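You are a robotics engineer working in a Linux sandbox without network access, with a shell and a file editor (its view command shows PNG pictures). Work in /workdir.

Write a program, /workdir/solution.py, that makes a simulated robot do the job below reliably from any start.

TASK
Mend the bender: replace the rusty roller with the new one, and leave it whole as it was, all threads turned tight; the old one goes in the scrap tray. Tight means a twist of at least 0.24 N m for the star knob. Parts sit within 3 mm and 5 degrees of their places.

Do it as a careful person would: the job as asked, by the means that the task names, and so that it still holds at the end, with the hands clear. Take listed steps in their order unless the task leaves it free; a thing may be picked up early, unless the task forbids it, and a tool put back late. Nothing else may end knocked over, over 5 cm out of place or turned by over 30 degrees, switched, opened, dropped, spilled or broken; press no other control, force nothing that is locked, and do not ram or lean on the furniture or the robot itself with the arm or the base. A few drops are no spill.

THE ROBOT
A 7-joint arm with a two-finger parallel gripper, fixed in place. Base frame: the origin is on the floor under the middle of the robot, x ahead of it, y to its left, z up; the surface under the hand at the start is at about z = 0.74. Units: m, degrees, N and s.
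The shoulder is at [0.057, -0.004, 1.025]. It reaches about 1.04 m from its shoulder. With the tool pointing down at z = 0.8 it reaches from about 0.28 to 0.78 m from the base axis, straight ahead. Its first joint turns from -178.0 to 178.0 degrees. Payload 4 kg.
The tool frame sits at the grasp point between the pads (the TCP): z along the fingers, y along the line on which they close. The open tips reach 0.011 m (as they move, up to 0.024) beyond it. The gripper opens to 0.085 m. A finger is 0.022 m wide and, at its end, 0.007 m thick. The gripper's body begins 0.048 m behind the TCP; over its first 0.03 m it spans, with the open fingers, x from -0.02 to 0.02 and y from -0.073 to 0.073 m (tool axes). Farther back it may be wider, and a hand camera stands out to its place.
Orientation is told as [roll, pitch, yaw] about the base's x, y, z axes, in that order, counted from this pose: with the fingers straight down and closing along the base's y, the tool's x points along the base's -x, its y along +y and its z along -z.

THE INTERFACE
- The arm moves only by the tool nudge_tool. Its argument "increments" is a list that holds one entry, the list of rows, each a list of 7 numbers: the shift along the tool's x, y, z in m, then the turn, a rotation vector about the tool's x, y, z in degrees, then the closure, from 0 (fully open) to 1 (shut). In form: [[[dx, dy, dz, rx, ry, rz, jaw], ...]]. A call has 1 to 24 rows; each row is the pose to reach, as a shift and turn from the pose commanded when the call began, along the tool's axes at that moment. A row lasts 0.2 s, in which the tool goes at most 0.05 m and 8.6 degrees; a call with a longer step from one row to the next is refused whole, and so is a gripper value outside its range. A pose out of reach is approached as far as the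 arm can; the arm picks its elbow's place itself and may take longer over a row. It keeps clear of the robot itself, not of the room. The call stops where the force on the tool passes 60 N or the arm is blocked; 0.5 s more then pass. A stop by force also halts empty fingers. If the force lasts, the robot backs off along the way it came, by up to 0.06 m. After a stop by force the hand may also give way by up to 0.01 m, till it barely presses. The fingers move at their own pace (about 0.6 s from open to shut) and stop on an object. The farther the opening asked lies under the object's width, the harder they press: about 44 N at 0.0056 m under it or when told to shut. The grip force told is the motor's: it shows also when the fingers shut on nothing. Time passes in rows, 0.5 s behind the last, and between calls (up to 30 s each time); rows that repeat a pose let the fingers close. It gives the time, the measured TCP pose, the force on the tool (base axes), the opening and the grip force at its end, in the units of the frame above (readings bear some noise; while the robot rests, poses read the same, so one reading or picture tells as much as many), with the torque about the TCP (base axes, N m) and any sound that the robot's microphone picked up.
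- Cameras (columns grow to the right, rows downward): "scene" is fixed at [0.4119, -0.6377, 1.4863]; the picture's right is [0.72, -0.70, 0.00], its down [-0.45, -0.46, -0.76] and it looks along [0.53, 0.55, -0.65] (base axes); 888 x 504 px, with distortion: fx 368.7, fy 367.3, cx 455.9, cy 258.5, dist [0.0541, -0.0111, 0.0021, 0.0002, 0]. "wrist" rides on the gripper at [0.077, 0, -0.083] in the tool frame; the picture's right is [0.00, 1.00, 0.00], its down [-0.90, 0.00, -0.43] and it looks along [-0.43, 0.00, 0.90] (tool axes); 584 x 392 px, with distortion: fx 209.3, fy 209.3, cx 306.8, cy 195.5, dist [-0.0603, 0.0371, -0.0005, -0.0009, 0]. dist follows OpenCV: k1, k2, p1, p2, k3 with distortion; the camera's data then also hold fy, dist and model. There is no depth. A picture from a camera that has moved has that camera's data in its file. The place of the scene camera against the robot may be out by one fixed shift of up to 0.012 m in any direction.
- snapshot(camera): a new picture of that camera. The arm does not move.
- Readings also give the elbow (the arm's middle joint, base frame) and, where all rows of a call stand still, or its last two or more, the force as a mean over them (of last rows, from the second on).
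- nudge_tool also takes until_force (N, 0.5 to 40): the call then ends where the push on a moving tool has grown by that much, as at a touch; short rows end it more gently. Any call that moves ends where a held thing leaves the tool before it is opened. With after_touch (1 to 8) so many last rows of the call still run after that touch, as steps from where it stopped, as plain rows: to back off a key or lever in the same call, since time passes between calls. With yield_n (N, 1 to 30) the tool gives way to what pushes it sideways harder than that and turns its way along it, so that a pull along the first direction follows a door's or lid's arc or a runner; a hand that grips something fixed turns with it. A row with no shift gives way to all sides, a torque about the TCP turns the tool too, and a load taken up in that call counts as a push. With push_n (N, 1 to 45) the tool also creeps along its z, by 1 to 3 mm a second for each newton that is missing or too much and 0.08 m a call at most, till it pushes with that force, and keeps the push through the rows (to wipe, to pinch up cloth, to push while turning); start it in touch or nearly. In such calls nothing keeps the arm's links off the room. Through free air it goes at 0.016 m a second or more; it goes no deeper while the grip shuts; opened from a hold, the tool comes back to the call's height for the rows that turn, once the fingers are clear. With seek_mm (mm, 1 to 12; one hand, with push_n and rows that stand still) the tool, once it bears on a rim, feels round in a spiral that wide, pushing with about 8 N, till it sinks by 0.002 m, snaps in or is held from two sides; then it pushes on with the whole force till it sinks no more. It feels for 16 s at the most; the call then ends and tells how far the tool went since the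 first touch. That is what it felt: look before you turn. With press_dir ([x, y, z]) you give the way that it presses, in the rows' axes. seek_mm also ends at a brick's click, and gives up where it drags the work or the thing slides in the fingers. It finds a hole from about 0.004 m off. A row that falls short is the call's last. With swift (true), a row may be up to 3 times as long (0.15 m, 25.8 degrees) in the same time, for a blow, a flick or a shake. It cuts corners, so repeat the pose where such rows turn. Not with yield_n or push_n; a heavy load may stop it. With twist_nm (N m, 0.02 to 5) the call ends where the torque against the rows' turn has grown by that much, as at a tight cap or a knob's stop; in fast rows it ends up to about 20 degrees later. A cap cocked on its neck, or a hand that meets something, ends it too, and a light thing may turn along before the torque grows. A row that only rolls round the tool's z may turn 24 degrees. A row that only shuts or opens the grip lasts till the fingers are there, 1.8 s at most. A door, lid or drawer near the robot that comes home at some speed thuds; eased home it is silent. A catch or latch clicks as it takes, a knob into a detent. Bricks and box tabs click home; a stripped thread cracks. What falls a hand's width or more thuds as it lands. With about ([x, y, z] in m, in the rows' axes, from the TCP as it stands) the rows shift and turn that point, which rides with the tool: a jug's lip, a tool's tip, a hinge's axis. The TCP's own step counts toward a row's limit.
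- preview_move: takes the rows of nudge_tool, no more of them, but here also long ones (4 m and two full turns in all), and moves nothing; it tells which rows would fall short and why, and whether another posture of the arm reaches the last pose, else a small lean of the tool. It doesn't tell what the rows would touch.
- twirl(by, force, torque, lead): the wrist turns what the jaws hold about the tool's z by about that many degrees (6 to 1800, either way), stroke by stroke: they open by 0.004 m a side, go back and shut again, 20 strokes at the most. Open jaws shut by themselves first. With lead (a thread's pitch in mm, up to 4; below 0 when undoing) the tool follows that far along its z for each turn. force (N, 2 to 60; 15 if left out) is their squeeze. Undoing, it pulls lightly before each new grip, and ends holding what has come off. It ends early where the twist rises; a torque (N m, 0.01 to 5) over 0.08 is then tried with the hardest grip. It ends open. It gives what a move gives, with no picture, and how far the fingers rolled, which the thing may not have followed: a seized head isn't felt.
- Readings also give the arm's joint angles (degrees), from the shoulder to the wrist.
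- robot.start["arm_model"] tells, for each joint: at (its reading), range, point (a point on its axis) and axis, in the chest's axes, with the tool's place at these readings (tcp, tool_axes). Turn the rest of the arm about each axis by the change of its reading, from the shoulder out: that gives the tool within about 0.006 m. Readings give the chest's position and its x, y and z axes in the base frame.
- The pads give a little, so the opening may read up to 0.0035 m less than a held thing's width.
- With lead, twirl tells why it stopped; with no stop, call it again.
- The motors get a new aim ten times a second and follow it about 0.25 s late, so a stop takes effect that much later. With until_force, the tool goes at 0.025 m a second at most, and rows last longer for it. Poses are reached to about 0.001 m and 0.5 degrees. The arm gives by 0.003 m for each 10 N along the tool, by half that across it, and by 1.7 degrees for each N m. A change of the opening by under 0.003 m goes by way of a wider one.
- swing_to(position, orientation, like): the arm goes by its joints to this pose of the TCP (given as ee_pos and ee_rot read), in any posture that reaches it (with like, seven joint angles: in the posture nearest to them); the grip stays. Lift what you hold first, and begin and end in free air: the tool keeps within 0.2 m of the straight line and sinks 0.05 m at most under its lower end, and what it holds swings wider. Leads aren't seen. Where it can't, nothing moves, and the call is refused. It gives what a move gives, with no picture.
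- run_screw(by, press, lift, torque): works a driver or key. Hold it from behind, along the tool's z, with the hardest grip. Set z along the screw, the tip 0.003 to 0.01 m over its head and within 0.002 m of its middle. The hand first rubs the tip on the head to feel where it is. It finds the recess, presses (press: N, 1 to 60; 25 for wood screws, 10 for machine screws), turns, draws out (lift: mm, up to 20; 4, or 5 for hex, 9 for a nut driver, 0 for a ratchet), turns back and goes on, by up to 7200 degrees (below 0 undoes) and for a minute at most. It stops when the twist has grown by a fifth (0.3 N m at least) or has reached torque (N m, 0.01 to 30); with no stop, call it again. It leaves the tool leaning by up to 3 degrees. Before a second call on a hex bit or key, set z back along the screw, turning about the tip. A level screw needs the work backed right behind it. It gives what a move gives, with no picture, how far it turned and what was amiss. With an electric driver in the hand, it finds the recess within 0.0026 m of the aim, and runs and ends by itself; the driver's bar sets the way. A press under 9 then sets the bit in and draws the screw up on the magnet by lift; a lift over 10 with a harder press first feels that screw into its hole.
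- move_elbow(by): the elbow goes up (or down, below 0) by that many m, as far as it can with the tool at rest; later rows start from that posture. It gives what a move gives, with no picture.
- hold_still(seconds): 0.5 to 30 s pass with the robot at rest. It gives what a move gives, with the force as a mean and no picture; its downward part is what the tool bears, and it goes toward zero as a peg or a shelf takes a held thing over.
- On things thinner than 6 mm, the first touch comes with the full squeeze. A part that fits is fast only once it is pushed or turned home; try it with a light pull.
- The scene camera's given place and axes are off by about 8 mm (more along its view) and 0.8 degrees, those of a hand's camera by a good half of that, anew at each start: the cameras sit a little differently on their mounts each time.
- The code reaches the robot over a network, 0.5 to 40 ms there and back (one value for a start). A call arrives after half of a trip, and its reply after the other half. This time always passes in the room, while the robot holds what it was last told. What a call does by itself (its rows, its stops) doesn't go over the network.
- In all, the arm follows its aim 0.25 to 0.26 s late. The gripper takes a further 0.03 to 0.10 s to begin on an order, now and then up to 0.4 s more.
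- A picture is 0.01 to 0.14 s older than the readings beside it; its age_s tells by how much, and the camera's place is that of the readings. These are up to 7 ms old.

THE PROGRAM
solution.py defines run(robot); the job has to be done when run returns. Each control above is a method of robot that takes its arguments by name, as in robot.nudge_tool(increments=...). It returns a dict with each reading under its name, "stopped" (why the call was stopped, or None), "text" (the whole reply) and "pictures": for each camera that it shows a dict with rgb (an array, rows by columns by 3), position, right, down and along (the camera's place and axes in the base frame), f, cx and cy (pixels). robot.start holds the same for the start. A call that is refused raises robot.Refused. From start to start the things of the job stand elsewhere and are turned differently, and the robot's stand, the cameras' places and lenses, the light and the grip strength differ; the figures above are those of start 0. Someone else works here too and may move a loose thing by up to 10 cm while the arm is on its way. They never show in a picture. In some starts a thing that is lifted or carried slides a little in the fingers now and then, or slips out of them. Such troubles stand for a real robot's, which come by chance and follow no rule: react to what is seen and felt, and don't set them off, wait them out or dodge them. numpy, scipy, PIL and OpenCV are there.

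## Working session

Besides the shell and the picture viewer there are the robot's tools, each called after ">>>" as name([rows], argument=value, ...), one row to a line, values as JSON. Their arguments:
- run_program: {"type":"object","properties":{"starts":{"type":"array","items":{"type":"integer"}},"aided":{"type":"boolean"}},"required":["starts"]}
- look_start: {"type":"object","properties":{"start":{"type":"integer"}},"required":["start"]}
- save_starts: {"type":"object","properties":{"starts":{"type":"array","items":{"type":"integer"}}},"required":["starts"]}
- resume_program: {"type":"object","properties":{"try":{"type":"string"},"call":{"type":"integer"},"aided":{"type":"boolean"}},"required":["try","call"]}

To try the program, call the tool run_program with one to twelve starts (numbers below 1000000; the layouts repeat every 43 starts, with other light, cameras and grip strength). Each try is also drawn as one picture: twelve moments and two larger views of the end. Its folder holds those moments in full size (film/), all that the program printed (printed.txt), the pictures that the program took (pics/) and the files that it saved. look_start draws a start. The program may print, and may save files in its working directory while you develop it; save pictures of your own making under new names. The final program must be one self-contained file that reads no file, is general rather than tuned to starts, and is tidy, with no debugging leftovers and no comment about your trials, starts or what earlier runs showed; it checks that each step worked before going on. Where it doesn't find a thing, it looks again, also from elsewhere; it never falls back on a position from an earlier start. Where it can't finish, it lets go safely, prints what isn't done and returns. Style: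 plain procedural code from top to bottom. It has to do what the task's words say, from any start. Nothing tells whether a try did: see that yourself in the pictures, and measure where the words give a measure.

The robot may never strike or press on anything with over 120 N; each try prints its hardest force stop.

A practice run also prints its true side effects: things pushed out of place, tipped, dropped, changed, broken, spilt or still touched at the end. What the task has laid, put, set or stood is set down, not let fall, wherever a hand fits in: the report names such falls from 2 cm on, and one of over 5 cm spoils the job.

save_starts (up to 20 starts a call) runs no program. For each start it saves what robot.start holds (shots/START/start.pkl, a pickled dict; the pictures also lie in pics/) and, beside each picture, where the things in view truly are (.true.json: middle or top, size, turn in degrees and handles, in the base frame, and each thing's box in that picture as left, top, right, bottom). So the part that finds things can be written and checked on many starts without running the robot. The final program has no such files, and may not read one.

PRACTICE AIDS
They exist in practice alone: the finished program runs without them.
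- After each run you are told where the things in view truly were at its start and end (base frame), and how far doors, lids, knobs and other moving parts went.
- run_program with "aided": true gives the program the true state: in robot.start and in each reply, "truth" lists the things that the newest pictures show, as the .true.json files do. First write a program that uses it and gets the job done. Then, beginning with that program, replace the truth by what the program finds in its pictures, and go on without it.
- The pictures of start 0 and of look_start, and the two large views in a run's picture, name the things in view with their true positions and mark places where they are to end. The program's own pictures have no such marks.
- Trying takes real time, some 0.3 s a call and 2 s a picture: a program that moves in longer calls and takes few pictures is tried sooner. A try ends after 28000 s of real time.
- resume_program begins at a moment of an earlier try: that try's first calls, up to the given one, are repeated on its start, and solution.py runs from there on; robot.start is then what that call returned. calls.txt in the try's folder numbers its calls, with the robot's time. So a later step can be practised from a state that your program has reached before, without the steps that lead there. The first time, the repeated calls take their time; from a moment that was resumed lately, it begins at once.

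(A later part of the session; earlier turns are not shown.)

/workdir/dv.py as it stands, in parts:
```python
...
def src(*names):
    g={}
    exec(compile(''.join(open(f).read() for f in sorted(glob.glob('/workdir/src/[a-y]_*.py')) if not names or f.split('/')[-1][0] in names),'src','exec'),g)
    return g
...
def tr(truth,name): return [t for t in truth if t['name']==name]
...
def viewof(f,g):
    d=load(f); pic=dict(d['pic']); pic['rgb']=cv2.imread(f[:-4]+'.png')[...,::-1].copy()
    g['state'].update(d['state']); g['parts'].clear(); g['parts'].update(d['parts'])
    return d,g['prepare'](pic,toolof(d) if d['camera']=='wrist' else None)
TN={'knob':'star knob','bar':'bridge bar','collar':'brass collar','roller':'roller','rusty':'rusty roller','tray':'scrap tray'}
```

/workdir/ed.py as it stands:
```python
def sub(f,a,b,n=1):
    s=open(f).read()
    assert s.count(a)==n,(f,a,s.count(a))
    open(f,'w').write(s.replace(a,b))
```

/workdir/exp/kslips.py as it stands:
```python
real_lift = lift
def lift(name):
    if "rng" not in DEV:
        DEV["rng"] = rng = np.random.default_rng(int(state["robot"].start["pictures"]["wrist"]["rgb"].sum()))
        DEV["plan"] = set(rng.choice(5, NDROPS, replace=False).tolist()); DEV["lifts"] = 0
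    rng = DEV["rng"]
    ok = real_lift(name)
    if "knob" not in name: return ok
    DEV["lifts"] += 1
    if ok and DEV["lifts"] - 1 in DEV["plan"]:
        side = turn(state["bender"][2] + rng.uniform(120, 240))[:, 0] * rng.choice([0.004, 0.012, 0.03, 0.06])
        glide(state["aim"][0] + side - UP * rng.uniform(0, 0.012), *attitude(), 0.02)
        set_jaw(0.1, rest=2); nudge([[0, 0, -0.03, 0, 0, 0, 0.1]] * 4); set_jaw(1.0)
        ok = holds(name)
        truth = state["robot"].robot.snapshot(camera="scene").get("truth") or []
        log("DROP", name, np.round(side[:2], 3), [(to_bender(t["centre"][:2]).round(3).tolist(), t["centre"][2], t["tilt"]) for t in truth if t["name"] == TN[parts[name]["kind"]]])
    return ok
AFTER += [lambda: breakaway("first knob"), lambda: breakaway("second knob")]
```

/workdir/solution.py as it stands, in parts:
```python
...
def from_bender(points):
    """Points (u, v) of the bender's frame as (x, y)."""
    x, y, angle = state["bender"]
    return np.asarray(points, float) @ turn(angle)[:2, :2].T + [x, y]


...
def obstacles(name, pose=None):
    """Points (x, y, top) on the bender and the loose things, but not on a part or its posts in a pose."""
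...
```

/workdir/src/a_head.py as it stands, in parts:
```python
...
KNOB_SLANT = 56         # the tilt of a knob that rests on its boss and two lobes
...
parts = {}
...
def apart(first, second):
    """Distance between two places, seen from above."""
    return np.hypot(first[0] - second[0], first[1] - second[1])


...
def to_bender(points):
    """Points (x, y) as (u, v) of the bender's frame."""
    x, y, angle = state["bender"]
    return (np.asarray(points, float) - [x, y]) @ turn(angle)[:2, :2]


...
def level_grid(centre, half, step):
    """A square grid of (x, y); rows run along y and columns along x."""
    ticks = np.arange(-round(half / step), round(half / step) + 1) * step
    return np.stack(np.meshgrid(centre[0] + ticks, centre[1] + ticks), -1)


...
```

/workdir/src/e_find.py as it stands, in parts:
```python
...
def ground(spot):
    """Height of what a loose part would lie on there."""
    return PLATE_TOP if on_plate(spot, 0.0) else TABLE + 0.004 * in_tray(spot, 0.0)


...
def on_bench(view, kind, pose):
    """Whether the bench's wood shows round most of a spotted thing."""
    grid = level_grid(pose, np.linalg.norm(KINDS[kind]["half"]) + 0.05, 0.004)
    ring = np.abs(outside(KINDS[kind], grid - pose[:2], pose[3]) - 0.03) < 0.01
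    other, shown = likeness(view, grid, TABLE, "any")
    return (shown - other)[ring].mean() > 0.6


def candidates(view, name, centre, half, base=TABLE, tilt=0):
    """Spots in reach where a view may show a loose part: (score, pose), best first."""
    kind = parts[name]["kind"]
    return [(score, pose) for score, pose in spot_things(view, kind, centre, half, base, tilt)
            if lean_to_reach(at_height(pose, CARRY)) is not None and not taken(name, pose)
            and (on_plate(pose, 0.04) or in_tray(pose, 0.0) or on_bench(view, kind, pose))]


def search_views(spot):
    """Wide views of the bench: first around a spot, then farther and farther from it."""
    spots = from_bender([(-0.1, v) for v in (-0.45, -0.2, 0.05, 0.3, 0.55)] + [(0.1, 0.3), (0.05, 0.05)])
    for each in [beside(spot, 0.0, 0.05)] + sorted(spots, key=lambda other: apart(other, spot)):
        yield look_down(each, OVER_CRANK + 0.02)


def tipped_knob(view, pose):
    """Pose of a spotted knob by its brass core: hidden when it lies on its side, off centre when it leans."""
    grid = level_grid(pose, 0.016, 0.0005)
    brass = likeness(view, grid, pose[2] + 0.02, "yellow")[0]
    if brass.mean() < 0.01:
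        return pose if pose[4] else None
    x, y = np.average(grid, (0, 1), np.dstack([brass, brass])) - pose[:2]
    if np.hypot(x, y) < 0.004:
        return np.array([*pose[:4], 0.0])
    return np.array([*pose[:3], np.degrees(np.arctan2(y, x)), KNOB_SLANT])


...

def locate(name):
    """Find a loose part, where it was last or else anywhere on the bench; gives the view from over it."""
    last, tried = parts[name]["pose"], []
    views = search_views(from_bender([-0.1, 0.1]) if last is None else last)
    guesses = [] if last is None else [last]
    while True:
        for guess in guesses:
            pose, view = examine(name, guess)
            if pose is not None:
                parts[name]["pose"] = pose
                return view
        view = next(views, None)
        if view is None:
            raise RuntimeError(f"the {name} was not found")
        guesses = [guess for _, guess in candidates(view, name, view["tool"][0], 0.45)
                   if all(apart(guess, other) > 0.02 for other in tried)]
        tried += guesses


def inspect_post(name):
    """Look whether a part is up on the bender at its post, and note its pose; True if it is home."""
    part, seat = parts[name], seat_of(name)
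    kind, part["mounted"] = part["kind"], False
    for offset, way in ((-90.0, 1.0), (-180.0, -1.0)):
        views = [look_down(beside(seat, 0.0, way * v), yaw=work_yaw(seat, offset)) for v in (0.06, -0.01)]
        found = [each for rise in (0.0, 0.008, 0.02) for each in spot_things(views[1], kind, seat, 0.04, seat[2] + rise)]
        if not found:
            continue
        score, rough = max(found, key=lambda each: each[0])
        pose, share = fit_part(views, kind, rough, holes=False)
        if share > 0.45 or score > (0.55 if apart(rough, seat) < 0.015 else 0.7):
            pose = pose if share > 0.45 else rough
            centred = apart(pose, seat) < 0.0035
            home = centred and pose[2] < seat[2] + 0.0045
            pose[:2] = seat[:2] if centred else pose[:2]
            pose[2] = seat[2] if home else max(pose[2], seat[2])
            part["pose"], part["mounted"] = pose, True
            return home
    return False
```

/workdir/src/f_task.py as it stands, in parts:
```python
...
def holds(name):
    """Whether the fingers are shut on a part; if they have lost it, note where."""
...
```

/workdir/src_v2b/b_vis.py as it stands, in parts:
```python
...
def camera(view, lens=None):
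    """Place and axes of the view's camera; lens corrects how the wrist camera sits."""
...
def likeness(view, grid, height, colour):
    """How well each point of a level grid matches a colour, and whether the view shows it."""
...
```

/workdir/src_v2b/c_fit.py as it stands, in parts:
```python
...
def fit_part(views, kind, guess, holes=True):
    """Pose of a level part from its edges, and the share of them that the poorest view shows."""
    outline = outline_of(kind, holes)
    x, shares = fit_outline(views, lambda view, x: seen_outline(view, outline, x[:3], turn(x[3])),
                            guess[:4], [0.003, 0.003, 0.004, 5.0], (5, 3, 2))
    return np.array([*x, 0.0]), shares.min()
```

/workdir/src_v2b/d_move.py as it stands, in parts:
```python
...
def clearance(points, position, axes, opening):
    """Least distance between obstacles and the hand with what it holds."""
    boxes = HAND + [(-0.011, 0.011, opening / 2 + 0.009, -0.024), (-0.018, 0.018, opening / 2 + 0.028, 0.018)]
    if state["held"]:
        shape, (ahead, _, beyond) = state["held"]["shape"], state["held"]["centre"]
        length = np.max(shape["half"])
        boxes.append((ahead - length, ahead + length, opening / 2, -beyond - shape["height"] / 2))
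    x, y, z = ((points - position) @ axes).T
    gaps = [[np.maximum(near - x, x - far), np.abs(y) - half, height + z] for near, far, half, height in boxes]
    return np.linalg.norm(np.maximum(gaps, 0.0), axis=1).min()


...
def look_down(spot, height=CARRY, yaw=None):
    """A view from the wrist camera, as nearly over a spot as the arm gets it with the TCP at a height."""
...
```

```bash
cd /workdir && awk '$1>=545 && $1<=622' runs/024_start146/log.txt | cut -c1-230 | grep -v '^[0-9]* *\.[0-9]* [0-9]* ' | head -90
```

```text
545     < relax = None
547    < slide_on bar = True
547    > inspect_post bar
550     PIC p029_inspect_post 
552     PIC p030_inspect_post 
552     < spot_things bar = [[0.8941,[0.6879, 0.0768, 0.807, 0.0, 0.0]]]
552     < spot_things bar = [[0.8831,[0.6879, 0.0788, 0.815, 0.0, 0.0]]]
552     < spot_things bar = [[0.8008,[0.6879, 0.0808, 0.827, 0.0, 0.0]]]
552     < fit_part bar = [[0.6883, 0.0743, 0.807, -0.0267, 0.0],0.6875]
552    < inspect_post bar = True
552   < mount bar = True
552  < bring bar = None
552  > bring first knob fasten
552   > take_hold first knob
552    > pick_loose first knob
552     > locate first knob
552      > examine first knob [0.5676, -0.0753, 0.74, 0.0027, 0.0]
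558       PIC p031_examine 
558        < spot_things knob = [[0.7264,[0.5676, -0.0753, 0.74, 24.0, 0.0]]]
558       < candidates first knob = [[0.7264,[0.5676, -0.0753, 0.74, 24.0, 0.0]]]
558        < spot_things knob = [[0.5532,[0.5696, -0.0753, 0.74, 168.0, 90.0]]]
558       < candidates first knob = [[0.5532,[0.5696, -0.0753, 0.74, 168.0, 90.0]]]
558       < fit_part knob = [[0.5676, -0.0754, 0.7424, 26.2705, 0.0],0.9474]
558      < examine first knob = [[0.5676, -0.0754, 0.7424, 26.2705, 0.0],view]
558     < locate first knob = view
558     < plan_grip first knob = [[0.5676, -0.0754, 0.7704],-81.73,[0.0, 0.0, 0.0]]
563     PIC p032_pick_loose 
563     < fit_part knob = [[0.5676, -0.0754, 0.7424, 26.296, 0.0],0]
563     < spot_things knob = []
563    < pick_loose first knob = False
563   < take_hold first knob = False
566   > take_hold first knob
566    > pick_loose first knob
566     > locate first knob
566      > examine first knob [0.5676, -0.0754, 0.7424, 26.2705, 0.0]
568       PIC p033_examine 
568        < spot_things knob = []
568       < candidates first knob = []
568        < spot_things knob = []
568       < candidates first knob = []
568      < examine first knob = [None,view]
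571      PIC p034_search_views 
571       < spot_things knob = [[0.6081,[0.7453, 0.0694, 0.74, 12.0, 0.0]],[0.5969,[0.6933, -0.2246, 0.74, 48.0, 0.0]],[0.5737,[0.5733, -0.1706, 0.74, 24.0, 0.0]],[0.5036,[0.2273, 0.0594, 0.74, 36.0, 0.0]]]
571      < candidates first knob = [[0.5969,[0.6933, -0.2246, 0.74, 48.0, 0.0]],[0.5737,[0.5733, -0.1706, 0.74, 24.0, 0.0]]]
571      > examine first knob [0.6933, -0.2246, 0.74, 48.0, 0.0]
575       PIC p035_examine 
575        < spot_things knob = [[0.4759,[0.7433, -0.1946, 0.744, 48.0, 0.0]]]
575       < candidates first knob = [[0.4759,[0.7433, -0.1946, 0.744, 48.0, 0.0]]]
575        < spot_things knob = [[0.5084,[0.6473, -0.2246, 0.744, 180.0, 90.0]],[0.5007,[0.6893, -0.1906, 0.744, 84.0, 90.0]],[0.4763,[0.7513, -0.2186, 0.744, 12.0, 90.0]],[0.4751,[0.7413, -0.1906, 0.744, 96.0, 90.0]]]
575       < candidates first knob = [[0.5084,[0.6473, -0.2246, 0.744, 180.0, 90.0]],[0.5007,[0.6893, -0.1906, 0.744, 84.0, 90.0]],[0.4763,[0.7513, -0.2186, 0.744, 12.0, 90.0]],[0.4751,[0.7413, -0.1906, 0.744, 96.0, 90.0]]]
575       < fit_part knob = [[0.7423, -0.1967, 0.7468, 47.0317, 0.0],0.3026]
578       PIC p036_examine 
578        < spot_things knob = []
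578       < candidates first knob = []
578        < spot_things knob = [[0.4404,[0.6553, -0.1906, 0.744, 84.0, 90.0]]]
578       < candidates first knob = [[0.4404,[0.6553, -0.1906, 0.744, 84.0, 90.0]]]
578      < examine first knob = [[0.6553, -0.1906, 0.744, 84.0, 90.0],view]
578     < locate first knob = view
578     < plan_grip first knob = [[0.6558, -0.1856, 0.7714],-96,[-24.863, 2.6132, -0.0]]
584     PIC p037_pick_loose 
584     < plan_grip first knob = [[0.6558, -0.1856, 0.7714],-96,[-24.863, 2.6132, -0.0]]
588    < pick_loose first knob = False
588   < take_hold first knob = False
591   > take_hold first knob
591    > pick_loose first knob
591     > locate first knob
591      > examine first knob [0.6553, -0.1906, 0.744, 84.0, 90.0]
594       PIC p038_examine 
594        < spot_things knob = []
594       < candidates first knob = []
594        < spot_things knob = [[0.5617,[0.6953, -0.2226, 0.744, 276.0, 90.0]]]
594       < candidates first knob = [[0.5617,[0.6953, -0.2226, 0.744, 276.0, 90.0]]]
596       PIC p039_examine 
596        < spot_things knob = [[0.4496,[0.7453, -0.1946, 0.744, 36.0, 0.0]]]
596       < candidates first knob = [[0.4496,[0.7453, -0.1946, 0.744, 36.0, 0.0]]]
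596        < spot_things knob = [[0.5112,[0.7493, -0.2166, 0.744, 12.0, 90.0]],[0.4919,[0.6473, -0.2266, 0.744, 180.0, 90.0]],[0.4856,[0.6933, -0.1906, 0.744, 96.0, 90.0]],[0.4471,[0.7413, -0.1906, 0.744, 96.0, 90.0]]]
596       < candidates first knob = [[0.5112,[0.7493, -0.2166, 0.744, 12.0, 90.0]],[0.4919,[0.6473, -0.2266, 0.744, 180.0, 90.0]],[0.4856,[0.6933, -0.1906, 0.744, 96.0, 90.0]],[0.4471,[0.7413, -0.1906, 0.744, 96.0, 90.0]]]
596       < fit_part knob = [[0.7469, -0.1917, 0.7272, 41.692, 0.0],0.3421]
596      < examine first knob = [[0.7493, -0.2166, 0.744, 12.0, 90.0],view]
596     < locate first knob = view
596     < plan_grip first knob = [[0.7473, -0.217, 0.7716],-168,[2.0791, -9.7815, 0.0]]
604     PIC p040_pick_loose 
604     < plan_grip first knob = [[0.7473, -0.217, 0.7716],-168,[2.0791, -9.7815, 0.0]]
608    < pick_loose first knob = False
608   < take_hold first knob = False
610   > take_hold first knob
610    > pick_loose first knob
610     > locate first knob
610      > examine first knob [0.7493, -0.2166, 0.744, 12.0, 90.0]
613       PIC p041_examine 
```

```bash
cd /workdir && awk '$1>=212 && $1<=252' runs/024_start144/log.txt | cut -c1-210 | grep -v 'spot_things\|candidates' | head -40; echo; awk '$1>=338 && $1<=390' runs/024_start142/log.txt | cut -c1-210 | grep -v 'spot_things\|candidates' | grep -v '^[0-9]* *\.[0-9]* [0-9]*  \[' | head -40; python3 - <<'E'
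import cv2,glob,numpy as np
fs=['runs/024_start146/p034_*.png','runs/024_start146/p036_*.png','runs/024_start142/p02[0]_*.png','runs/024_start142/p02[1]_*.png','runs/024_start144/p018_*.png','runs/024_start144/p019_*.png']
ims=[cv2.imread(glob.glob(f)[0]) for f in fs]; print([glob.glob(f)[0] for f in fs])
cv2.imwrite('v/m1.png',np.vstack([np.hstack(ims[i:i+3]) for i in (0,3)]))
E
```

```text
212      .122 1  [0.6246, 0.0379, 1.0094] [0.2, 0.0, -89.9] F [0.11, 0.13, 0.13] Tz -0.01 w 0.048 j [-76, 56]  
212      PIC p018_search_views [('star knob', [0.289, 0.27, 0.755], -120.0, 57)]
216        .124 13  [0.6149, 0.1542, 1.0095] [-0.1, -0.2, -163.9] F [-0.18, -0.02, 0.02] Tz 0.0 w 0.048 j [-62, -23]  
216      .125 1  [0.6149, 0.1542, 1.0096] [-0.1, -0.2, -163.9] F [0.03, 0.12, 0.16] Tz -0.01 w 0.048 j [-62, -23]  
216      PIC p019_search_views [('star knob', [0.289, 0.27, 0.755], -120.0, 57)]
216      > examine first knob [0.6989, 0.1562, 0.74, 24.0, 0.0]
220         .127 10  [0.6982, 0.0792, 0.9898] [-0.2, 0.1, -90.0] F [0.5, -0.6, 0.4] Tz 0.0 w 0.048 j [-67, 65]  
221         .128 6  [0.6982, 0.0808, 0.8891] [-0.2, 0.0, -90.2] F [0.18, -0.18, -0.71] Tz 0.02 w 0.048 j [-67, 58]  
222       .129 1  [0.6982, 0.0808, 0.8894] [-0.1, 0.0, -90.2] F [0.23, 0.11, 0.16] Tz 0.02 w 0.048 j [-67, 58]  
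222       PIC p020_examine [('star knob', [0.289, 0.27, 0.755], -120.0, 57)]
222       < fit_part knob = [[0.6958, 0.1555, 0.7387, 8.1096, 0.0],0.3289]
222      < examine first knob = [[0.7009, 0.1582, 0.752, 324.0, 90.0],view]
222     < locate first knob = view
222     < plan_grip first knob = [[0.7017, 0.1576, 0.7797],-216,[2.9389, 4.0451, 0.0]]
224       .131 3  [0.6986, 0.0798, 0.9905] [-0.1, 0.1, -90.2] F [-0.1, -0.3, 0.1] Tz -0.02 w 0.048 j [-67, 65]  
228       .132 17  [0.701, 0.1557, 0.9916] [-2.4, 2.1, 144.1] F [-0.4, -0.9, 0.6] Tz 0.03 w 0.048 j [-53, -64]  
229       .133 6  [0.7016, 0.157, 0.8896] [0.0, -5.1, 144.1] F [-0.18, -0.03, -0.64] Tz -0.01 w 0.048 j [-54, -63]  
231     .134 10 {'until_force': 4.0} [0.7024, 0.1575, 0.8837] [0.1, -5.1, 144.1] F [-0.7, -0.4, 0.1] Tz -0.02 w 0.048 j [-53, -63] stopped in row 4: TOUCH, as far along as the tool got 
231    < pick_loose first knob = False
231   < take_hold first knob = False
232   .135 1  [0.7023, 0.1575, 0.8837] [0.1, -5.1, 144.1] F [-0.16, 0.13, 0.11] Tz -0.01 w 0.0611 j [-53, -63]  
233   .136 1  [0.7023, 0.1572, 0.8905] [0.1, -5.1, 144.1] F [1.4, -0.5, -0.4] Tz -0.02 w 0.0611 j [-53, -63]  
233   > take_hold first knob
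233    > pick_loose first knob
233     > locate first knob
233      > examine first knob [0.7009, 0.1582, 0.752, 324.0, 90.0]
234         .137 3  [0.702, 0.1569, 0.9884] [-2.5, 2.0, 144.0] F [-1.0, 0.2, 0.1] Tz 0.0 w 0.0481 j [-52, -64]  
238         .138 17  [0.7002, 0.0812, 0.9897] [0.1, 0.0, -89.7] F [0.6, 0.3, 0.2] Tz 0.01 w 0.0481 j [-68, 65]  
240         .139 6  [0.7018, 0.0813, 0.8916] [0.1, 0.0, -89.8] F [0.11, 0.2, -0.48] Tz 0.0 w 0.0481 j [-67, 59]  
240       .140 1  [0.7019, 0.0813, 0.8918] [0.1, 0.0, -89.8] F [-0.22, 0.01, 0.18] Tz 0.0 w 0.0481 j [-67, 59]  
240       PIC p021_examine [('star knob', [0.289, 0.27, 0.755], -120.0, 57)]
240       < fit_part knob = [[0.6951, 0.1571, 0.7395, 10.4192, 0.0],0.2763]
240      < examine first knob = [[0.6989, 0.1562, 0.752, 324.0, 90.0],view]
240     < locate first knob = view
240     < plan_grip first knob = [[0.6997, 0.1556, 0.7797],-216,[2.9389, 4.0451, 0.0]]
242       .142 3  [0.7, 0.0826, 0.991] [0.1, 0.1, -89.8] F [0.9, -1.1, -0.5] Tz 0.0 w 0.0481 j [-66, 65]  
246       .143 17  [0.6984, 0.154, 0.9903] [-1.7, 1.6, 143.8] F [0.3, 0.0, 0.4] Tz 0.01 w 0.0481 j [-52, -64]  
248       .144 6  [0.6989, 0.1553, 0.8885] [0.1, -4.8, 143.9] F [0.28, -0.03, -0.44] Tz 0.01 w 0.0481 j [-53, -64]  
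249     .145 9 {'until_force': 4.0} [0.6987, 0.1555, 0.8838] [0.2, -4.8, 143.9] F [-0.4, -0.4, 0.8] Tz -0.02 w 0.0481 j [-52, -64] stopped in row 3: TOUCH, as far along as the tool got 
249    < pick_loose first knob = False

338    PIC p017_inspect_post [('star knob', [0.619, 0.111, 0.758], -42.0, 159)]
338    < fit_part knob = [[0.7223, 0.1141, 0.8235, 65.7914, 0.0],0.1333]
338   < inspect_post second knob = False
338   > take_hold second knob
338    > pick_loose second knob
338     > locate second knob
338      > examine second knob [0.676, 0.1351, 0.8225, 35.9996, 0.0]
342       PIC p018_examine [('star knob', [0.619, 0.111, 0.758], -42.0, 159)]
342       < fit_part knob = [[0.6241, 0.1147, 0.7413, 38.8616, 0.0],0.4737]
345       PIC p019_examine [('star knob', [0.619, 0.111, 0.758], -42.0, 159)]
345       < fit_part knob = [[0.6215, 0.1115, 0.7375, 50.8233, 0.0],0.6711]
345      < examine second knob = [[0.6215, 0.1115, 0.7375, 50.8233, 0.0],view]
345     < locate second knob = view
345     < plan_grip second knob = [[0.6215, 0.1115, 0.7655],-93.18,[0.0, -0.0, 0.0]]
350     .185 12 {'until_force': 4.0} [0.6213, 0.1107, 0.8311] [-0.1, -0.1, -93.1] F [-0.4, -0.8, 0.1] Tz 0.01 w 0.0479 j [-51, 46]  
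351     PIC p020_pick_loose [('star knob', [0.619, 0.111, 0.758], -42.0, 159)]
351     < fit_part knob = [[0.6216, 0.1115, 0.7342, 49.5655, 0.0],0.4737]
351     < plan_grip second knob = [[0.6215, 0.1115, 0.7655],-93.18,[0.0, -0.0, 0.0]]
355     .189 14 {'until_force': 4.0} [0.6211, 0.1105, 0.7909] [0.2, -0.1, -93.1] F [-0.4, -1.0, 1.4] Tz 0.0 w 0.0479 j [-49, 44] stopped in row 11: TOUCH, as far along as the tool got 
355    < pick_loose second knob = False
355   < take_hold second knob = False
358   > take_hold second knob
358    > pick_loose second knob
358     > locate second knob
358      > examine second knob [0.6215, 0.1115, 0.7375, 50.8233, 0.0]
360       PIC p021_examine [('star knob', [0.619, 0.111, 0.758], -42.0, 159)]
360       < fit_part knob = [[0.6211, 0.1112, 0.7372, 51.3918, 0.0],0.7105]
360      < examine second knob = [[0.6211, 0.1112, 0.7372, 51.3918, 0.0],view]
360     < locate second knob = view
360     < plan_grip second knob = [[0.6211, 0.1112, 0.7652],-56.61,[0.0, 0.0, 0.0]]
366     .196 12 {'until_force': 4.0} [0.6207, 0.1104, 0.8305] [0.0, 0.1, -56.5] F [-0.7, 0.2, 0.3] Tz 0.01 w 0.048 j [-57, 80]  
367     PIC p022_pick_loose [('star knob', [0.619, 0.111, 0.758], -42.0, 159)]
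367     < fit_part knob = [[0.6213, 0.1114, 0.7346, 49.1242, 0.0],0.4868]
367     < plan_grip second knob = [[0.6211, 0.1112, 0.7652],-56.61,[0.0, 0.0, 0.0]]
372     .200 14 {'until_force': 4.0} [0.6191, 0.1102, 0.7745] [0.5, -0.1, -56.4] F [-0.3, -0.7, -0.2] Tz 0.01 w 0.048 j [-54, 77] stopped in row 14: TOUCH, as far along as the tool got 
372    < pick_loose second knob = False
372   < take_hold second knob = False
374   > take_hold second knob
374    > pick_loose second knob
374     > locate second knob
['runs/024_start146/p034_search_views.png', 'runs/024_start146/p036_examine.png', 'runs/024_start142/p020_pick_loose.png', 'runs/024_start142/p021_examine.png', 'runs/024_start144/p018_search_views.png', 'runs/024_start144/p019_search_views.png']
```

View /workdir/v/m1.png

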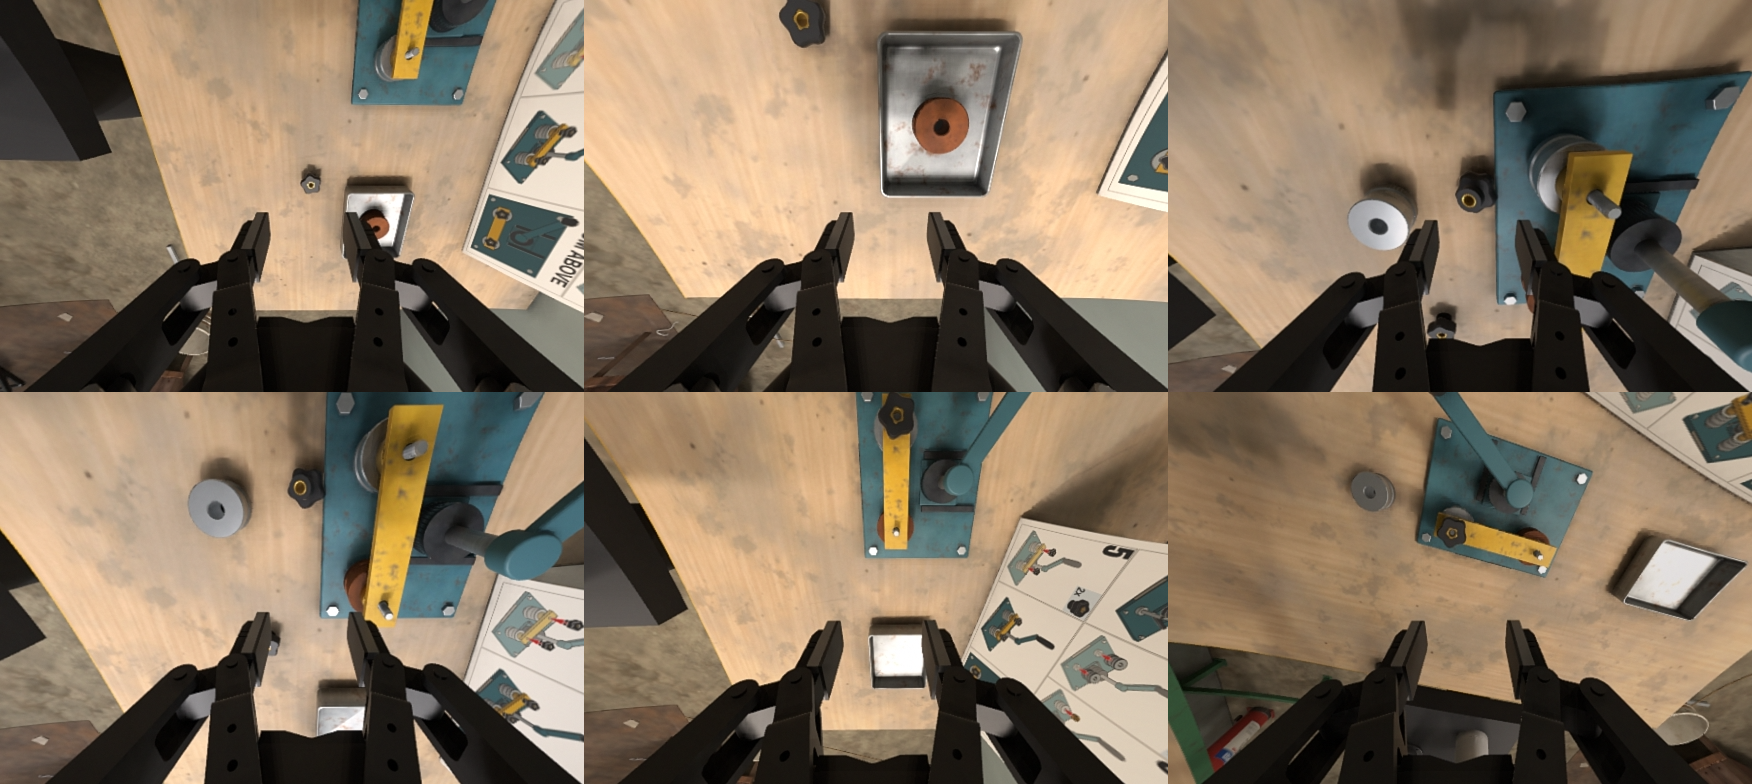

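```bash
cd /workdir && python3 - <<'E'
from ed import sub
s=open('src/e_find.py').read()
a=s.index('def tipped_knob('); b=s.index('def locate(')
s=s[:a]+'''def leaning_knob(view, pose):
    """Pose of a spotted knob if its brass core shows well off its middle, as when it leans; else None."""
    grid = level_grid(pose, 0.016, 0.0005)
    brass = likeness(view, grid, pose[2] + 0.02, "yellow")[0]
    if brass.mean() < 0.01:
        return None
    x, y = np.average(grid, (0, 1), np.dstack([brass, brass])) - pose[:2]
    return np.array([*pose[:3], np.degrees(np.arctan2(y, x)), KNOB_SLANT]) if np.hypot(x, y) > 0.004 else None


def examine(name, guess):
    """Look straight down on where a loose part is thought to be; its pose or None, and the view."""
    kind = parts[name]["kind"]
    for _ in range(2):
        view = look_down(guess[:2])
        found = [each for tilt in ((0,) if kind == "bar" else (0, 90))
                 for each in candidates(view, name, guess, 0.06, ground(guess), tilt)]
        if not found:
            return None, view
        found.sort(key=lambda each: -each[0])
        for _, pose in found:
            pose[2] = ground(pose)
            fitted, share = fit_part([view], kind, pose) if not pose[4] else (pose, 0.0)
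            if share > 0.55:
                return fitted, view
        score, pose = found[0]
        if apart(pose, guess) < 0.015:
            break
        guess = pose
    alone = kind == "knob" and on_bench(view, kind, pose)
    leaning = leaning_knob(view, pose) if alone else None
    return (pose if leaning is None and score > (0.6 if alone else 0.7) else leaning), view


'''+s[b:]
open('src/e_find.py','w').write(s)
sub('src/d_move.py','''    gaps = [[np.maximum(near - x, x - far), np.abs(y) - half, height + z] for near, far, half, height in boxes]
    return np.linalg.norm(np.maximum(gaps, 0.0), axis=1).min()''','''    gaps = [[np.maximum(near - x, x - far), np.abs(y) - half, height + z] for near, far, half, height in boxes]
    return (np.linalg.norm(np.maximum(gaps, 0.0), axis=1) + np.minimum(np.max(gaps, axis=1), 0.0)).min()''')
sub('src/d_move.py','"""Least distance between obstacles and the hand with what it holds."""','"""Least distance between obstacles and the hand with what it holds; below 0 where they overlap."""')
E
cat > t_fp.py <<'E'
# false positives of examine-like acceptance in all near-vertical views
from dv import *
g=src('a','b','c','d','e'); globals().update(g)
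import random; random.seed(1)
files=sorted(glob.glob('runs/02[34]_*/p*_examine.pkl')+glob.glob('runs/02[34]_*/p*_scrapped.pkl')+glob.glob('runs/02[34]_*/p*_inspect_post.pkl'))
files=[f for f in files if sys.argv[1] in f[-8:] or True][int(sys.argv[1])::4]
for f in files:
    d,v=viewof(f,g)
    if not d['truth'] or d['state']['held'] or not parts: continue
    cam=camera(v)[0]
    for name in ('first knob','collar','new roller','rusty roller'):
        kind=parts[name]['kind']
        for tilt in (0,90):
            for score,pose in candidates(v,name,cam,0.07,ground(cam),tilt):
                true=[t for t in tr(d['truth'],TN[kind]) if apart(t['centre'],pose)<0.025]
                if true: continue
                pose[2]=ground(pose)
                share=fit_part([v],kind,pose)[1] if not tilt else 0
                alone=kind=='knob' and on_bench(v,kind,pose)
                lean=leaning_knob(v,pose) if alone else None
                if share>0.48 or score>(0.53 if alone else 0.63) or lean is not None:
                    print(f[5:-4],kind,tilt,f'{score:.2f} sh{share:.2f}',alone,lean is not None,to_bender(pose[:2]).round(3))
E
for i in 0 1 2 3; do OMP_NUM_THREADS=1 python3 t_fp.py $i > /tmp/fp$i.txt 2>&1 & done; wait; cat /tmp/fp?.txt | sort -k2,2 -k4,4r | head -60; nproc
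```

```text
023_start149/p010_inspect_post collar 90 0.80 sh0.00 False False [ 0.013 -0.012]
023_start142/p068_examine collar 90 0.78 sh0.00 False False [-0.448 -0.159]
023_start152/p063_inspect_post collar 90 0.78 sh0.00 False False [ 0.013 -0.014]
023_start145/p010_inspect_post collar 90 0.76 sh0.00 False False [ 0.013 -0.014]
024_start145/p010_inspect_post collar 90 0.76 sh0.00 False False [ 0.013 -0.014]
023_start152/p010_inspect_post collar 90 0.75 sh0.00 False False [ 0.013 -0.013]
023_start152/p040_inspect_post collar 90 0.75 sh0.00 False False [ 0.012 -0.013]
024_start145/p050_inspect_post collar 90 0.75 sh0.00 False False [-0.01  -0.014]
023_start142/p035_examine collar 90 0.74 sh0.00 False False [-0.16  -0.121]
023_start142/p051_examine collar 90 0.73 sh0.00 False False [-0.202  0.108]
023_start143/p029_examine collar 90 0.73 sh0.00 False False [-0.121 -0.085]
023_start143/p045_examine collar 90 0.73 sh0.00 False False [-0.129 -0.07 ]
023_start143/p074_inspect_post collar 90 0.73 sh0.00 False False [ 0.015 -0.015]
023_start146/p065_inspect_post collar 90 0.73 sh0.00 False False [-0.012 -0.014]
023_start152/p033_examine collar 90 0.73 sh0.00 False False [-0.162 -0.023]
024_start130/p036_examine collar 90 0.73 sh0.00 False False [-0.401  0.01 ]
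024_start130/p036_examine collar 90 0.73 sh0.00 False False [-0.401 -0.042]
024_start145/p057_inspect_post collar 90 0.73 sh0.00 False False [-0.012 -0.012]
023_start143/p055_inspect_post collar 90 0.72 sh0.00 False False [ 0.013 -0.014]
023_start143/p055_inspect_post collar 90 0.72 sh0.00 False False [-0.011 -0.01 ]
023_start146/p010_inspect_post collar 90 0.72 sh0.00 False False [ 0.012 -0.016]
023_start152/p040_inspect_post collar 90 0.72 sh0.00 False False [-0.012 -0.011]
024_start143/p039_inspect_post collar 90 0.72 sh0.00 False False [-0.011 -0.012]
024_start145/p035_examine collar 90 0.72 sh0.00 False False [-0.211 -0.151]
023_start143/p074_inspect_post collar 90 0.71 sh0.00 False False [-0.011 -0.009]
023_start146/p052_inspect_post collar 90 0.71 sh0.00 False False [ 0.012 -0.015]
023_start150/p040_inspect_post collar 90 0.71 sh0.00 False False [ 0.014 -0.012]
023_start152/p031_examine collar 90 0.71 sh0.00 False False [-0.13  -0.069]
024_start143/p039_inspect_post collar 90 0.71 sh0.00 False False [ 0.013 -0.01 ]
023_start143/p031_examine collar 90 0.70 sh0.00 False False [-0.177 -0.147]
023_start146/p045_examine collar 90 0.70 sh0.00 False False [-0.129 -0.07 ]
023_start150/p040_inspect_post collar 90 0.70 sh0.00 False False [-0.01  -0.012]
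023_start150/p045_scrapped collar 90 0.70 sh0.00 False False [-0.028 -0.355]
023_start150/p047_inspect_post collar 90 0.70 sh0.00 False False [ 0.015 -0.015]
023_start152/p063_inspect_post collar 90 0.70 sh0.00 False False [-0.013 -0.012]
024_start142/p010_inspect_post collar 90 0.70 sh0.00 False False [ 0.012 -0.016]
024_start143/p050_inspect_post collar 90 0.70 sh0.00 False False [-0.012 -0.009]
024_start145/p057_inspect_post collar 0 0.70 sh0.25 False False [-0.004 -0.014]
024_start146/p027_examine collar 90 0.70 sh0.00 False False [-0.129 -0.07 ]
023_start142/p075_examine collar 90 0.69 sh0.00 False False [-0.027 -0.292]
023_start146/p065_inspect_post collar 90 0.69 sh0.00 False False [ 0.012 -0.01 ]
023_start152/p040_inspect_post collar 0 0.69 sh0.30 False False [ 0.004 -0.013]
023_start152/p063_inspect_post collar 0 0.69 sh0.17 False False [ 0.005 -0.012]
024_start143/p050_inspect_post collar 90 0.69 sh0.00 False False [ 0.014 -0.013]
024_start145/p010_inspect_post collar 90 0.69 sh0.00 False False [-0.013 -0.012]
024_start146/p038_examine collar 90 0.69 sh0.00 False False [-0.027 -0.289]
023_start142/p010_inspect_post collar 90 0.68 sh0.00 False False [ 0.013 -0.015]
023_start145/p010_inspect_post collar 0 0.68 sh0.14 False False [ 0.007 -0.014]
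023_start145/p010_inspect_post collar 90 0.68 sh0.00 False False [-0.013 -0.012]
024_start143/p010_inspect_post collar 90 0.68 sh0.00 False False [ 0.013 -0.017]
024_start143/p032_examine collar 90 0.68 sh0.00 False False [-0.129 -0.069]
024_start146/p038_examine collar 0 0.68 sh0.27 False False [-0.027 -0.295]
024_start146/p039_examine collar 90 0.68 sh0.00 False False [-0.028 -0.359]
023_start142/p073_examine collar 90 0.67 sh0.00 False False [-0.298 -0.698]
023_start143/p010_inspect_post collar 90 0.67 sh0.00 False False [ 0.012 -0.015]
023_start143/p055_inspect_post collar 0 0.67 sh0.23 False False [ 0.007 -0.014]
023_start146/p010_inspect_post collar 90 0.67 sh0.00 False False [-0.012 -0.01 ]
023_start149/p010_inspect_post collar 0 0.67 sh0.19 False False [ 0.005 -0.012]
023_start150/p010_inspect_post collar 90 0.67 sh0.00 False False [ 0.014 -0.018]
023_start150/p047_inspect_post collar 90 0.67 sh0.00 False False [-0.011 -0.011]
2
```

```bash
cd /workdir && cat /tmp/fp?.txt | grep -v ' collar ' | sort -k2,2 -k4,4r | head -40; echo; cat /tmp/fp?.txt | grep ' collar ' | awk '{print $3,$5}' | sort -k2,2r | head -3; grep -h DROP runs/0{19,23}_*/log.txt | grep -v knob | cut -c1-170 | head -50
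```

```text
023_start145/p043_inspect_post knob 90 0.68 sh0.00 False False [0.054 0.034]
024_start144/p021_examine knob 90 0.67 sh0.00 False False [0.061 0.032]
024_start144/p024_examine knob 90 0.67 sh0.00 False False [0.064 0.033]
023_start145/p017_inspect_post knob 90 0.66 sh0.00 False False [0.053 0.033]
024_start144/p020_examine knob 90 0.66 sh0.00 False False [0.062 0.033]
024_start144/p025_examine knob 90 0.66 sh0.00 False False [0.06  0.033]
024_start144/p026_examine knob 90 0.66 sh0.00 False False [0.064 0.033]
023_start142/p032_inspect_post knob 90 0.65 sh0.00 False False [0.058 0.031]
023_start142/p043_examine knob 90 0.65 sh0.00 True False [-0.152  0.031]
023_start143/p017_inspect_post knob 90 0.65 sh0.00 False False [0.057 0.033]
023_start152/p045_examine knob 90 0.65 sh0.00 False False [0.065 0.032]
023_start152/p066_inspect_post knob 90 0.65 sh0.00 False False [0.057 0.03 ]
024_start144/p022_examine knob 90 0.65 sh0.00 False False [0.064 0.032]
024_start144/p023_examine knob 90 0.65 sh0.00 False False [0.062 0.035]
024_start144/p027_examine knob 90 0.65 sh0.00 False False [0.06  0.033]
024_start145/p027_examine knob 90 0.65 sh0.00 True False [-0.133  0.075]
023_start144/p044_inspect_post knob 0 0.64 sh0.18 True False [0.015 0.177]
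023_start152/p067_inspect_post knob 90 0.64 sh0.00 False False [0.057 0.035]
023_start143/p072_scrapped knob 90 0.63 sh0.00 False False [-0.011 -0.395]
024_start130/p046_examine knob 90 0.63 sh0.00 True False [-0.203  0.074]
024_start144/p033_inspect_post knob 0 0.63 sh0.25 True False [0.012 0.174]
024_start145/p026_scrapped knob 90 0.63 sh0.00 True False [ 0.046 -0.395]
023_start144/p044_inspect_post knob 90 0.62 sh0.00 True False [0.017 0.173]
023_start142/p043_examine knob 0 0.61 sh0.20 True False [-0.152  0.029]
024_start130/p019_examine knob 90 0.61 sh0.00 True False [-0.2    0.075]
024_start145/p055_scrapped knob 90 0.61 sh0.00 True False [ 0.05  -0.394]
024_start145/p027_examine knob 0 0.59 sh0.30 True False [-0.135  0.073]
024_start130/p046_examine knob 0 0.57 sh0.29 True False [-0.203  0.072]
024_start130/p019_examine knob 0 0.56 sh0.28 True False [-0.198  0.073]
023_start142/p078_examine knob 90 0.55 sh0.00 True False [ 0.048 -0.397]
023_start144/p029_examine knob 90 0.41 sh0.00 True True [ 0.202 -0.194]
023_start142/p054_inspect_post roller 90 0.65 sh0.00 False False [-0.028 -0.076]
023_start142/p063_examine roller 90 0.65 sh0.00 False False [-0.456 -0.114]
023_start142/p076_examine roller 90 0.64 sh0.00 False False [ 0.044 -0.368]
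023_start144/p026_examine roller 90 0.63 sh0.00 False False [-0.434  0.005]
024_start130/p034_examine roller 90 0.63 sh0.00 False False [-0.426  0.002]

0 sh0.39
0 sh0.36
0 sh0.33
442  DROP bar h 0.048 [0 0] uv [ 0.    -0.001] z 0.811 tilt 0 [0.807, 0.815]
485  DROP collar h 0.070 [-0.028  0.034] uv [-0.029 -0.024] z 0.759 tilt 0 [0.752, 0.766]
510  DROP rusty roller h 0.100 [-0.027 -0.112] uv [-0.027 -0.169] z 0.756 tilt 0 [0.74, 0.772]
428  DROP bar h 0.032 [0 0] uv [-0.    -0.001] z 0.811 tilt 0 [0.807, 0.815]
474  DROP collar h 0.070 [-0.051  0.021] uv [-0.075 -0.053] z 0.747 tilt 0 [0.74, 0.754]
504  DROP rusty roller h 0.100 [-0.044  0.071] uv [-0.043  0.017] z 0.768 tilt 0 [0.752, 0.784]
436  DROP bar h 0.044 [0 0] uv [-0.     0.001] z 0.811 tilt 0 [0.807, 0.815]
449  DROP bar h 0.028 [0 0] uv [-0.  0.] z 0.811 tilt 0 [0.807, 0.815]
492  DROP collar h 0.070 [-0.011  0.001] uv [-0.137 -0.042] z 0.755 tilt 180 [0.748, 0.762]
518  DROP rusty roller h 0.100 [ 0.01  -0.041] uv [-0.078 -0.18 ] z 0.756 tilt 0 [0.74, 0.772]
402  DROP bar h 0.039 [0 0] uv [-0.001  0.001] z 0.811 tilt 0 [0.807, 0.815]
478  DROP bar h 0.046 [0 0] uv [-0.    -0.001] z 0.811 tilt 0 [0.807, 0.815]
522  DROP collar h 0.070 [-0.043 -0.004] uv [-0.042 -0.063] z 0.759 tilt 0 [0.752, 0.766]
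552  DROP rusty roller h 0.100 [-0.045 -0.056] uv [-0.096 -0.182] z 0.756 tilt 180 [0.74, 0.772]
400  DROP bar h 0.036 [0 0] uv [-0.     0.001] z 0.811 tilt 0 [0.807, 0.815]
452  DROP collar h 0.070 [-0.007 -0.011] uv [-2.613  0.141] z 0.015 tilt 90 [-0.005, 0.035]
442  DROP bar h 0.046 [0 0] uv [-0.    -0.001] z 0.811 tilt 0 [0.807, 0.815]
486  DROP collar h 0.070 [-0.033 -0.035] uv [-0.092 -0.102] z 0.755 tilt 90 [0.737, 0.774]
511  DROP rusty roller h 0.100 [-0.019  0.011] uv [-0.092 -0.045] z 0.766 tilt 90 [0.729, 0.803]
412  DROP bar h 0.047 [0 0] uv [-0.001  0.   ] z 0.811 tilt 0 [0.807, 0.815]
500  DROP collar h 0.070 [-0.054 -0.058] uv [-0.172 -0.171] z 0.747 tilt 0 [0.74, 0.754]
527  DROP rusty roller h 0.100 [-0.073  0.082] uv [-0.14   0.026] z 0.764 tilt 0 [0.748, 0.78]
458   DROP bar [-0.011 -0.005] [([-0.154, -0.052], 0.765, 165)]
548   DROP collar [-0.002  0.003] [([0.0, 0.058], 0.799, 0), ([-0.0, -0.058], 0.799, 0)]
386   DROP bar [-0.011 -0.005] [([-0.153, -0.021], 0.744, 180)]
445   DROP bar [-0.019 -0.057] [([-0.187, -0.078], 0.744, 180)]
532   DROP new roller [ 0.015 -0.058] [([0.0, 0.058], 0.776, 0), ([0.011, 0.194], 0.756, 0)]
555   DROP new roller [-0.002 -0.003] [([0.0, 0.058], 0.776, 0), ([0.002, 0.19], 0.756, 0)]
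479   DROP new roller [-0.01  -0.028] [([0.0, 0.058], 0.776, 0), ([0.026, 0.161], 0.756, 0)]
509   DROP new roller [-0.06  -0.005] [([0.0, 0.058], 0.776, 0), ([-0.024, 0.153], 0.756, 0)]
625   DROP bar [ 0.    -0.004] [([-0.127, -0.007], 0.744, 0)]
455   DROP new roller [-0.028 -0.011] [([0.0, 0.058], 0.776, 0), ([-0.081, 0.176], 0.756, 0)]
479   DROP new roller [-0.012  0.001] [([0.0, 0.058], 0.776, 0), ([-0.105, 0.165], 0.756, 0)]
585   DROP bar [-0.036  0.048] [([-0.164, 0.049], 0.744, 0)]
```

```bash
cd /workdir && python3 - <<'E'
from ed import sub
s=open('src/e_find.py').read()
a=s.index('def examine('); b=s.index('def inspect_post(')
s=s[:a]+'''def examine(name, guess):
    """Look straight down on where a loose part may be: how sure it is to be there, its pose, and the view."""
    kind = parts[name]["kind"]
    for _ in range(2):
        view = look_down(guess[:2])
        found = [each for tilt in ((0,) if kind == "bar" else (0, 90))
                 for each in candidates(view, name, guess, 0.06, ground(guess), tilt)]
        found.sort(key=lambda each: -each[0])
        for _, pose in found:
            pose[2] = ground(pose)
            fitted, share = fit_part([view], kind, pose) if not pose[4] else (pose, 0.0)
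            if share > 0.55:
                return 1.0, fitted, view
        others = obstacles(name).T
        found = [(score, pose) for score, pose in found if score > 0.45 and apart(others, pose).min() > 0.012]
        if not found:
            return 0.0, None, view
        score, pose = found[0]
        if apart(pose, guess) < 0.015:
            break
        guess = pose
    leaning = leaning_knob(view, pose) if kind == "knob" and on_bench(view, kind, pose) else None
    return (score, pose, view) if leaning is None else (0.9, leaning, view)


def guesses(name):
    """Spots where a loose part may be: where it was last, then whatever the wide views show."""
    last, tried = parts[name]["pose"], []
    if last is not None:
        yield last
    for view in search_views(from_bender([-0.1, 0.1]) if last is None else last):
        for _, guess in candidates(view, name, view["tool"][0], 0.45):
            if all(apart(guess, other) > 0.02 for other in tried):
                tried.append(guess)
                yield guess


def locate(name):
    """Find a loose part and note its pose; gives the view from over it."""
    best = (0.0, None, None)
    for guess in guesses(name):
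        best = max(best, examine(name, guess), key=lambda found: found[0])
        if best[0] > 0.82:
            break
    if best[0] < 0.6:
        raise RuntimeError(f"the {name} was not found")
    parts[name]["pose"] = best[1]
    return best[2]


'''+s[b:]
open('src/e_find.py','w').write(s)
E
./mk.sh && (echo "NDROPS = 2"; cat exp/kslips.py) >> solution.py
```

```text
1307 solution.py
```

```bash
cd /workdir && python3 - <<'E'
from ed import sub
sub('src/e_find.py','''        found.sort(key=lambda each: -each[0])
        for _, pose in found:
            pose[2] = ground(pose)
''','''        if not found:
            return 0.0, None, view
        for _, pose in found:
            pose[2] = ground(pose)
''')
sub('src/e_find.py','''        others = obstacles(name).T
        found = [(score, pose) for score, pose in found if score > 0.45 and apart(others, pose).min() > 0.012]
        if not found:
            return 0.0, None, view
        score, pose = found[0]
''','''        score, pose = max(((score - 0.15 * (apart(others, pose).min() < 0.012), pose) for score, pose in found),
                          key=lambda each: each[0])
''')
sub('src/e_find.py','''    """Look straight down on where a loose part may be: how sure it is to be there, its pose, and the view."""
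    kind = parts[name]["kind"]
''','''    """Look straight down on where a loose part may be: how sure it is to be there, its pose, and the view.

    Only an upright part is made sure by its edges; a mere match counts less on the edge of something else.
    """
    kind, others = parts[name]["kind"], obstacles(name).T
''')
sub('src/e_find.py','''if kind == "knob" and on_bench(view, kind, pose) else None''','''if kind == "knob" and score > 0.45 and on_bench(view, kind, pose) else None''')
E
./mk.sh && (echo "NDROPS = 2"; cat exp/kslips.py) >> solution.py
```

```text
1308 solution.py
```

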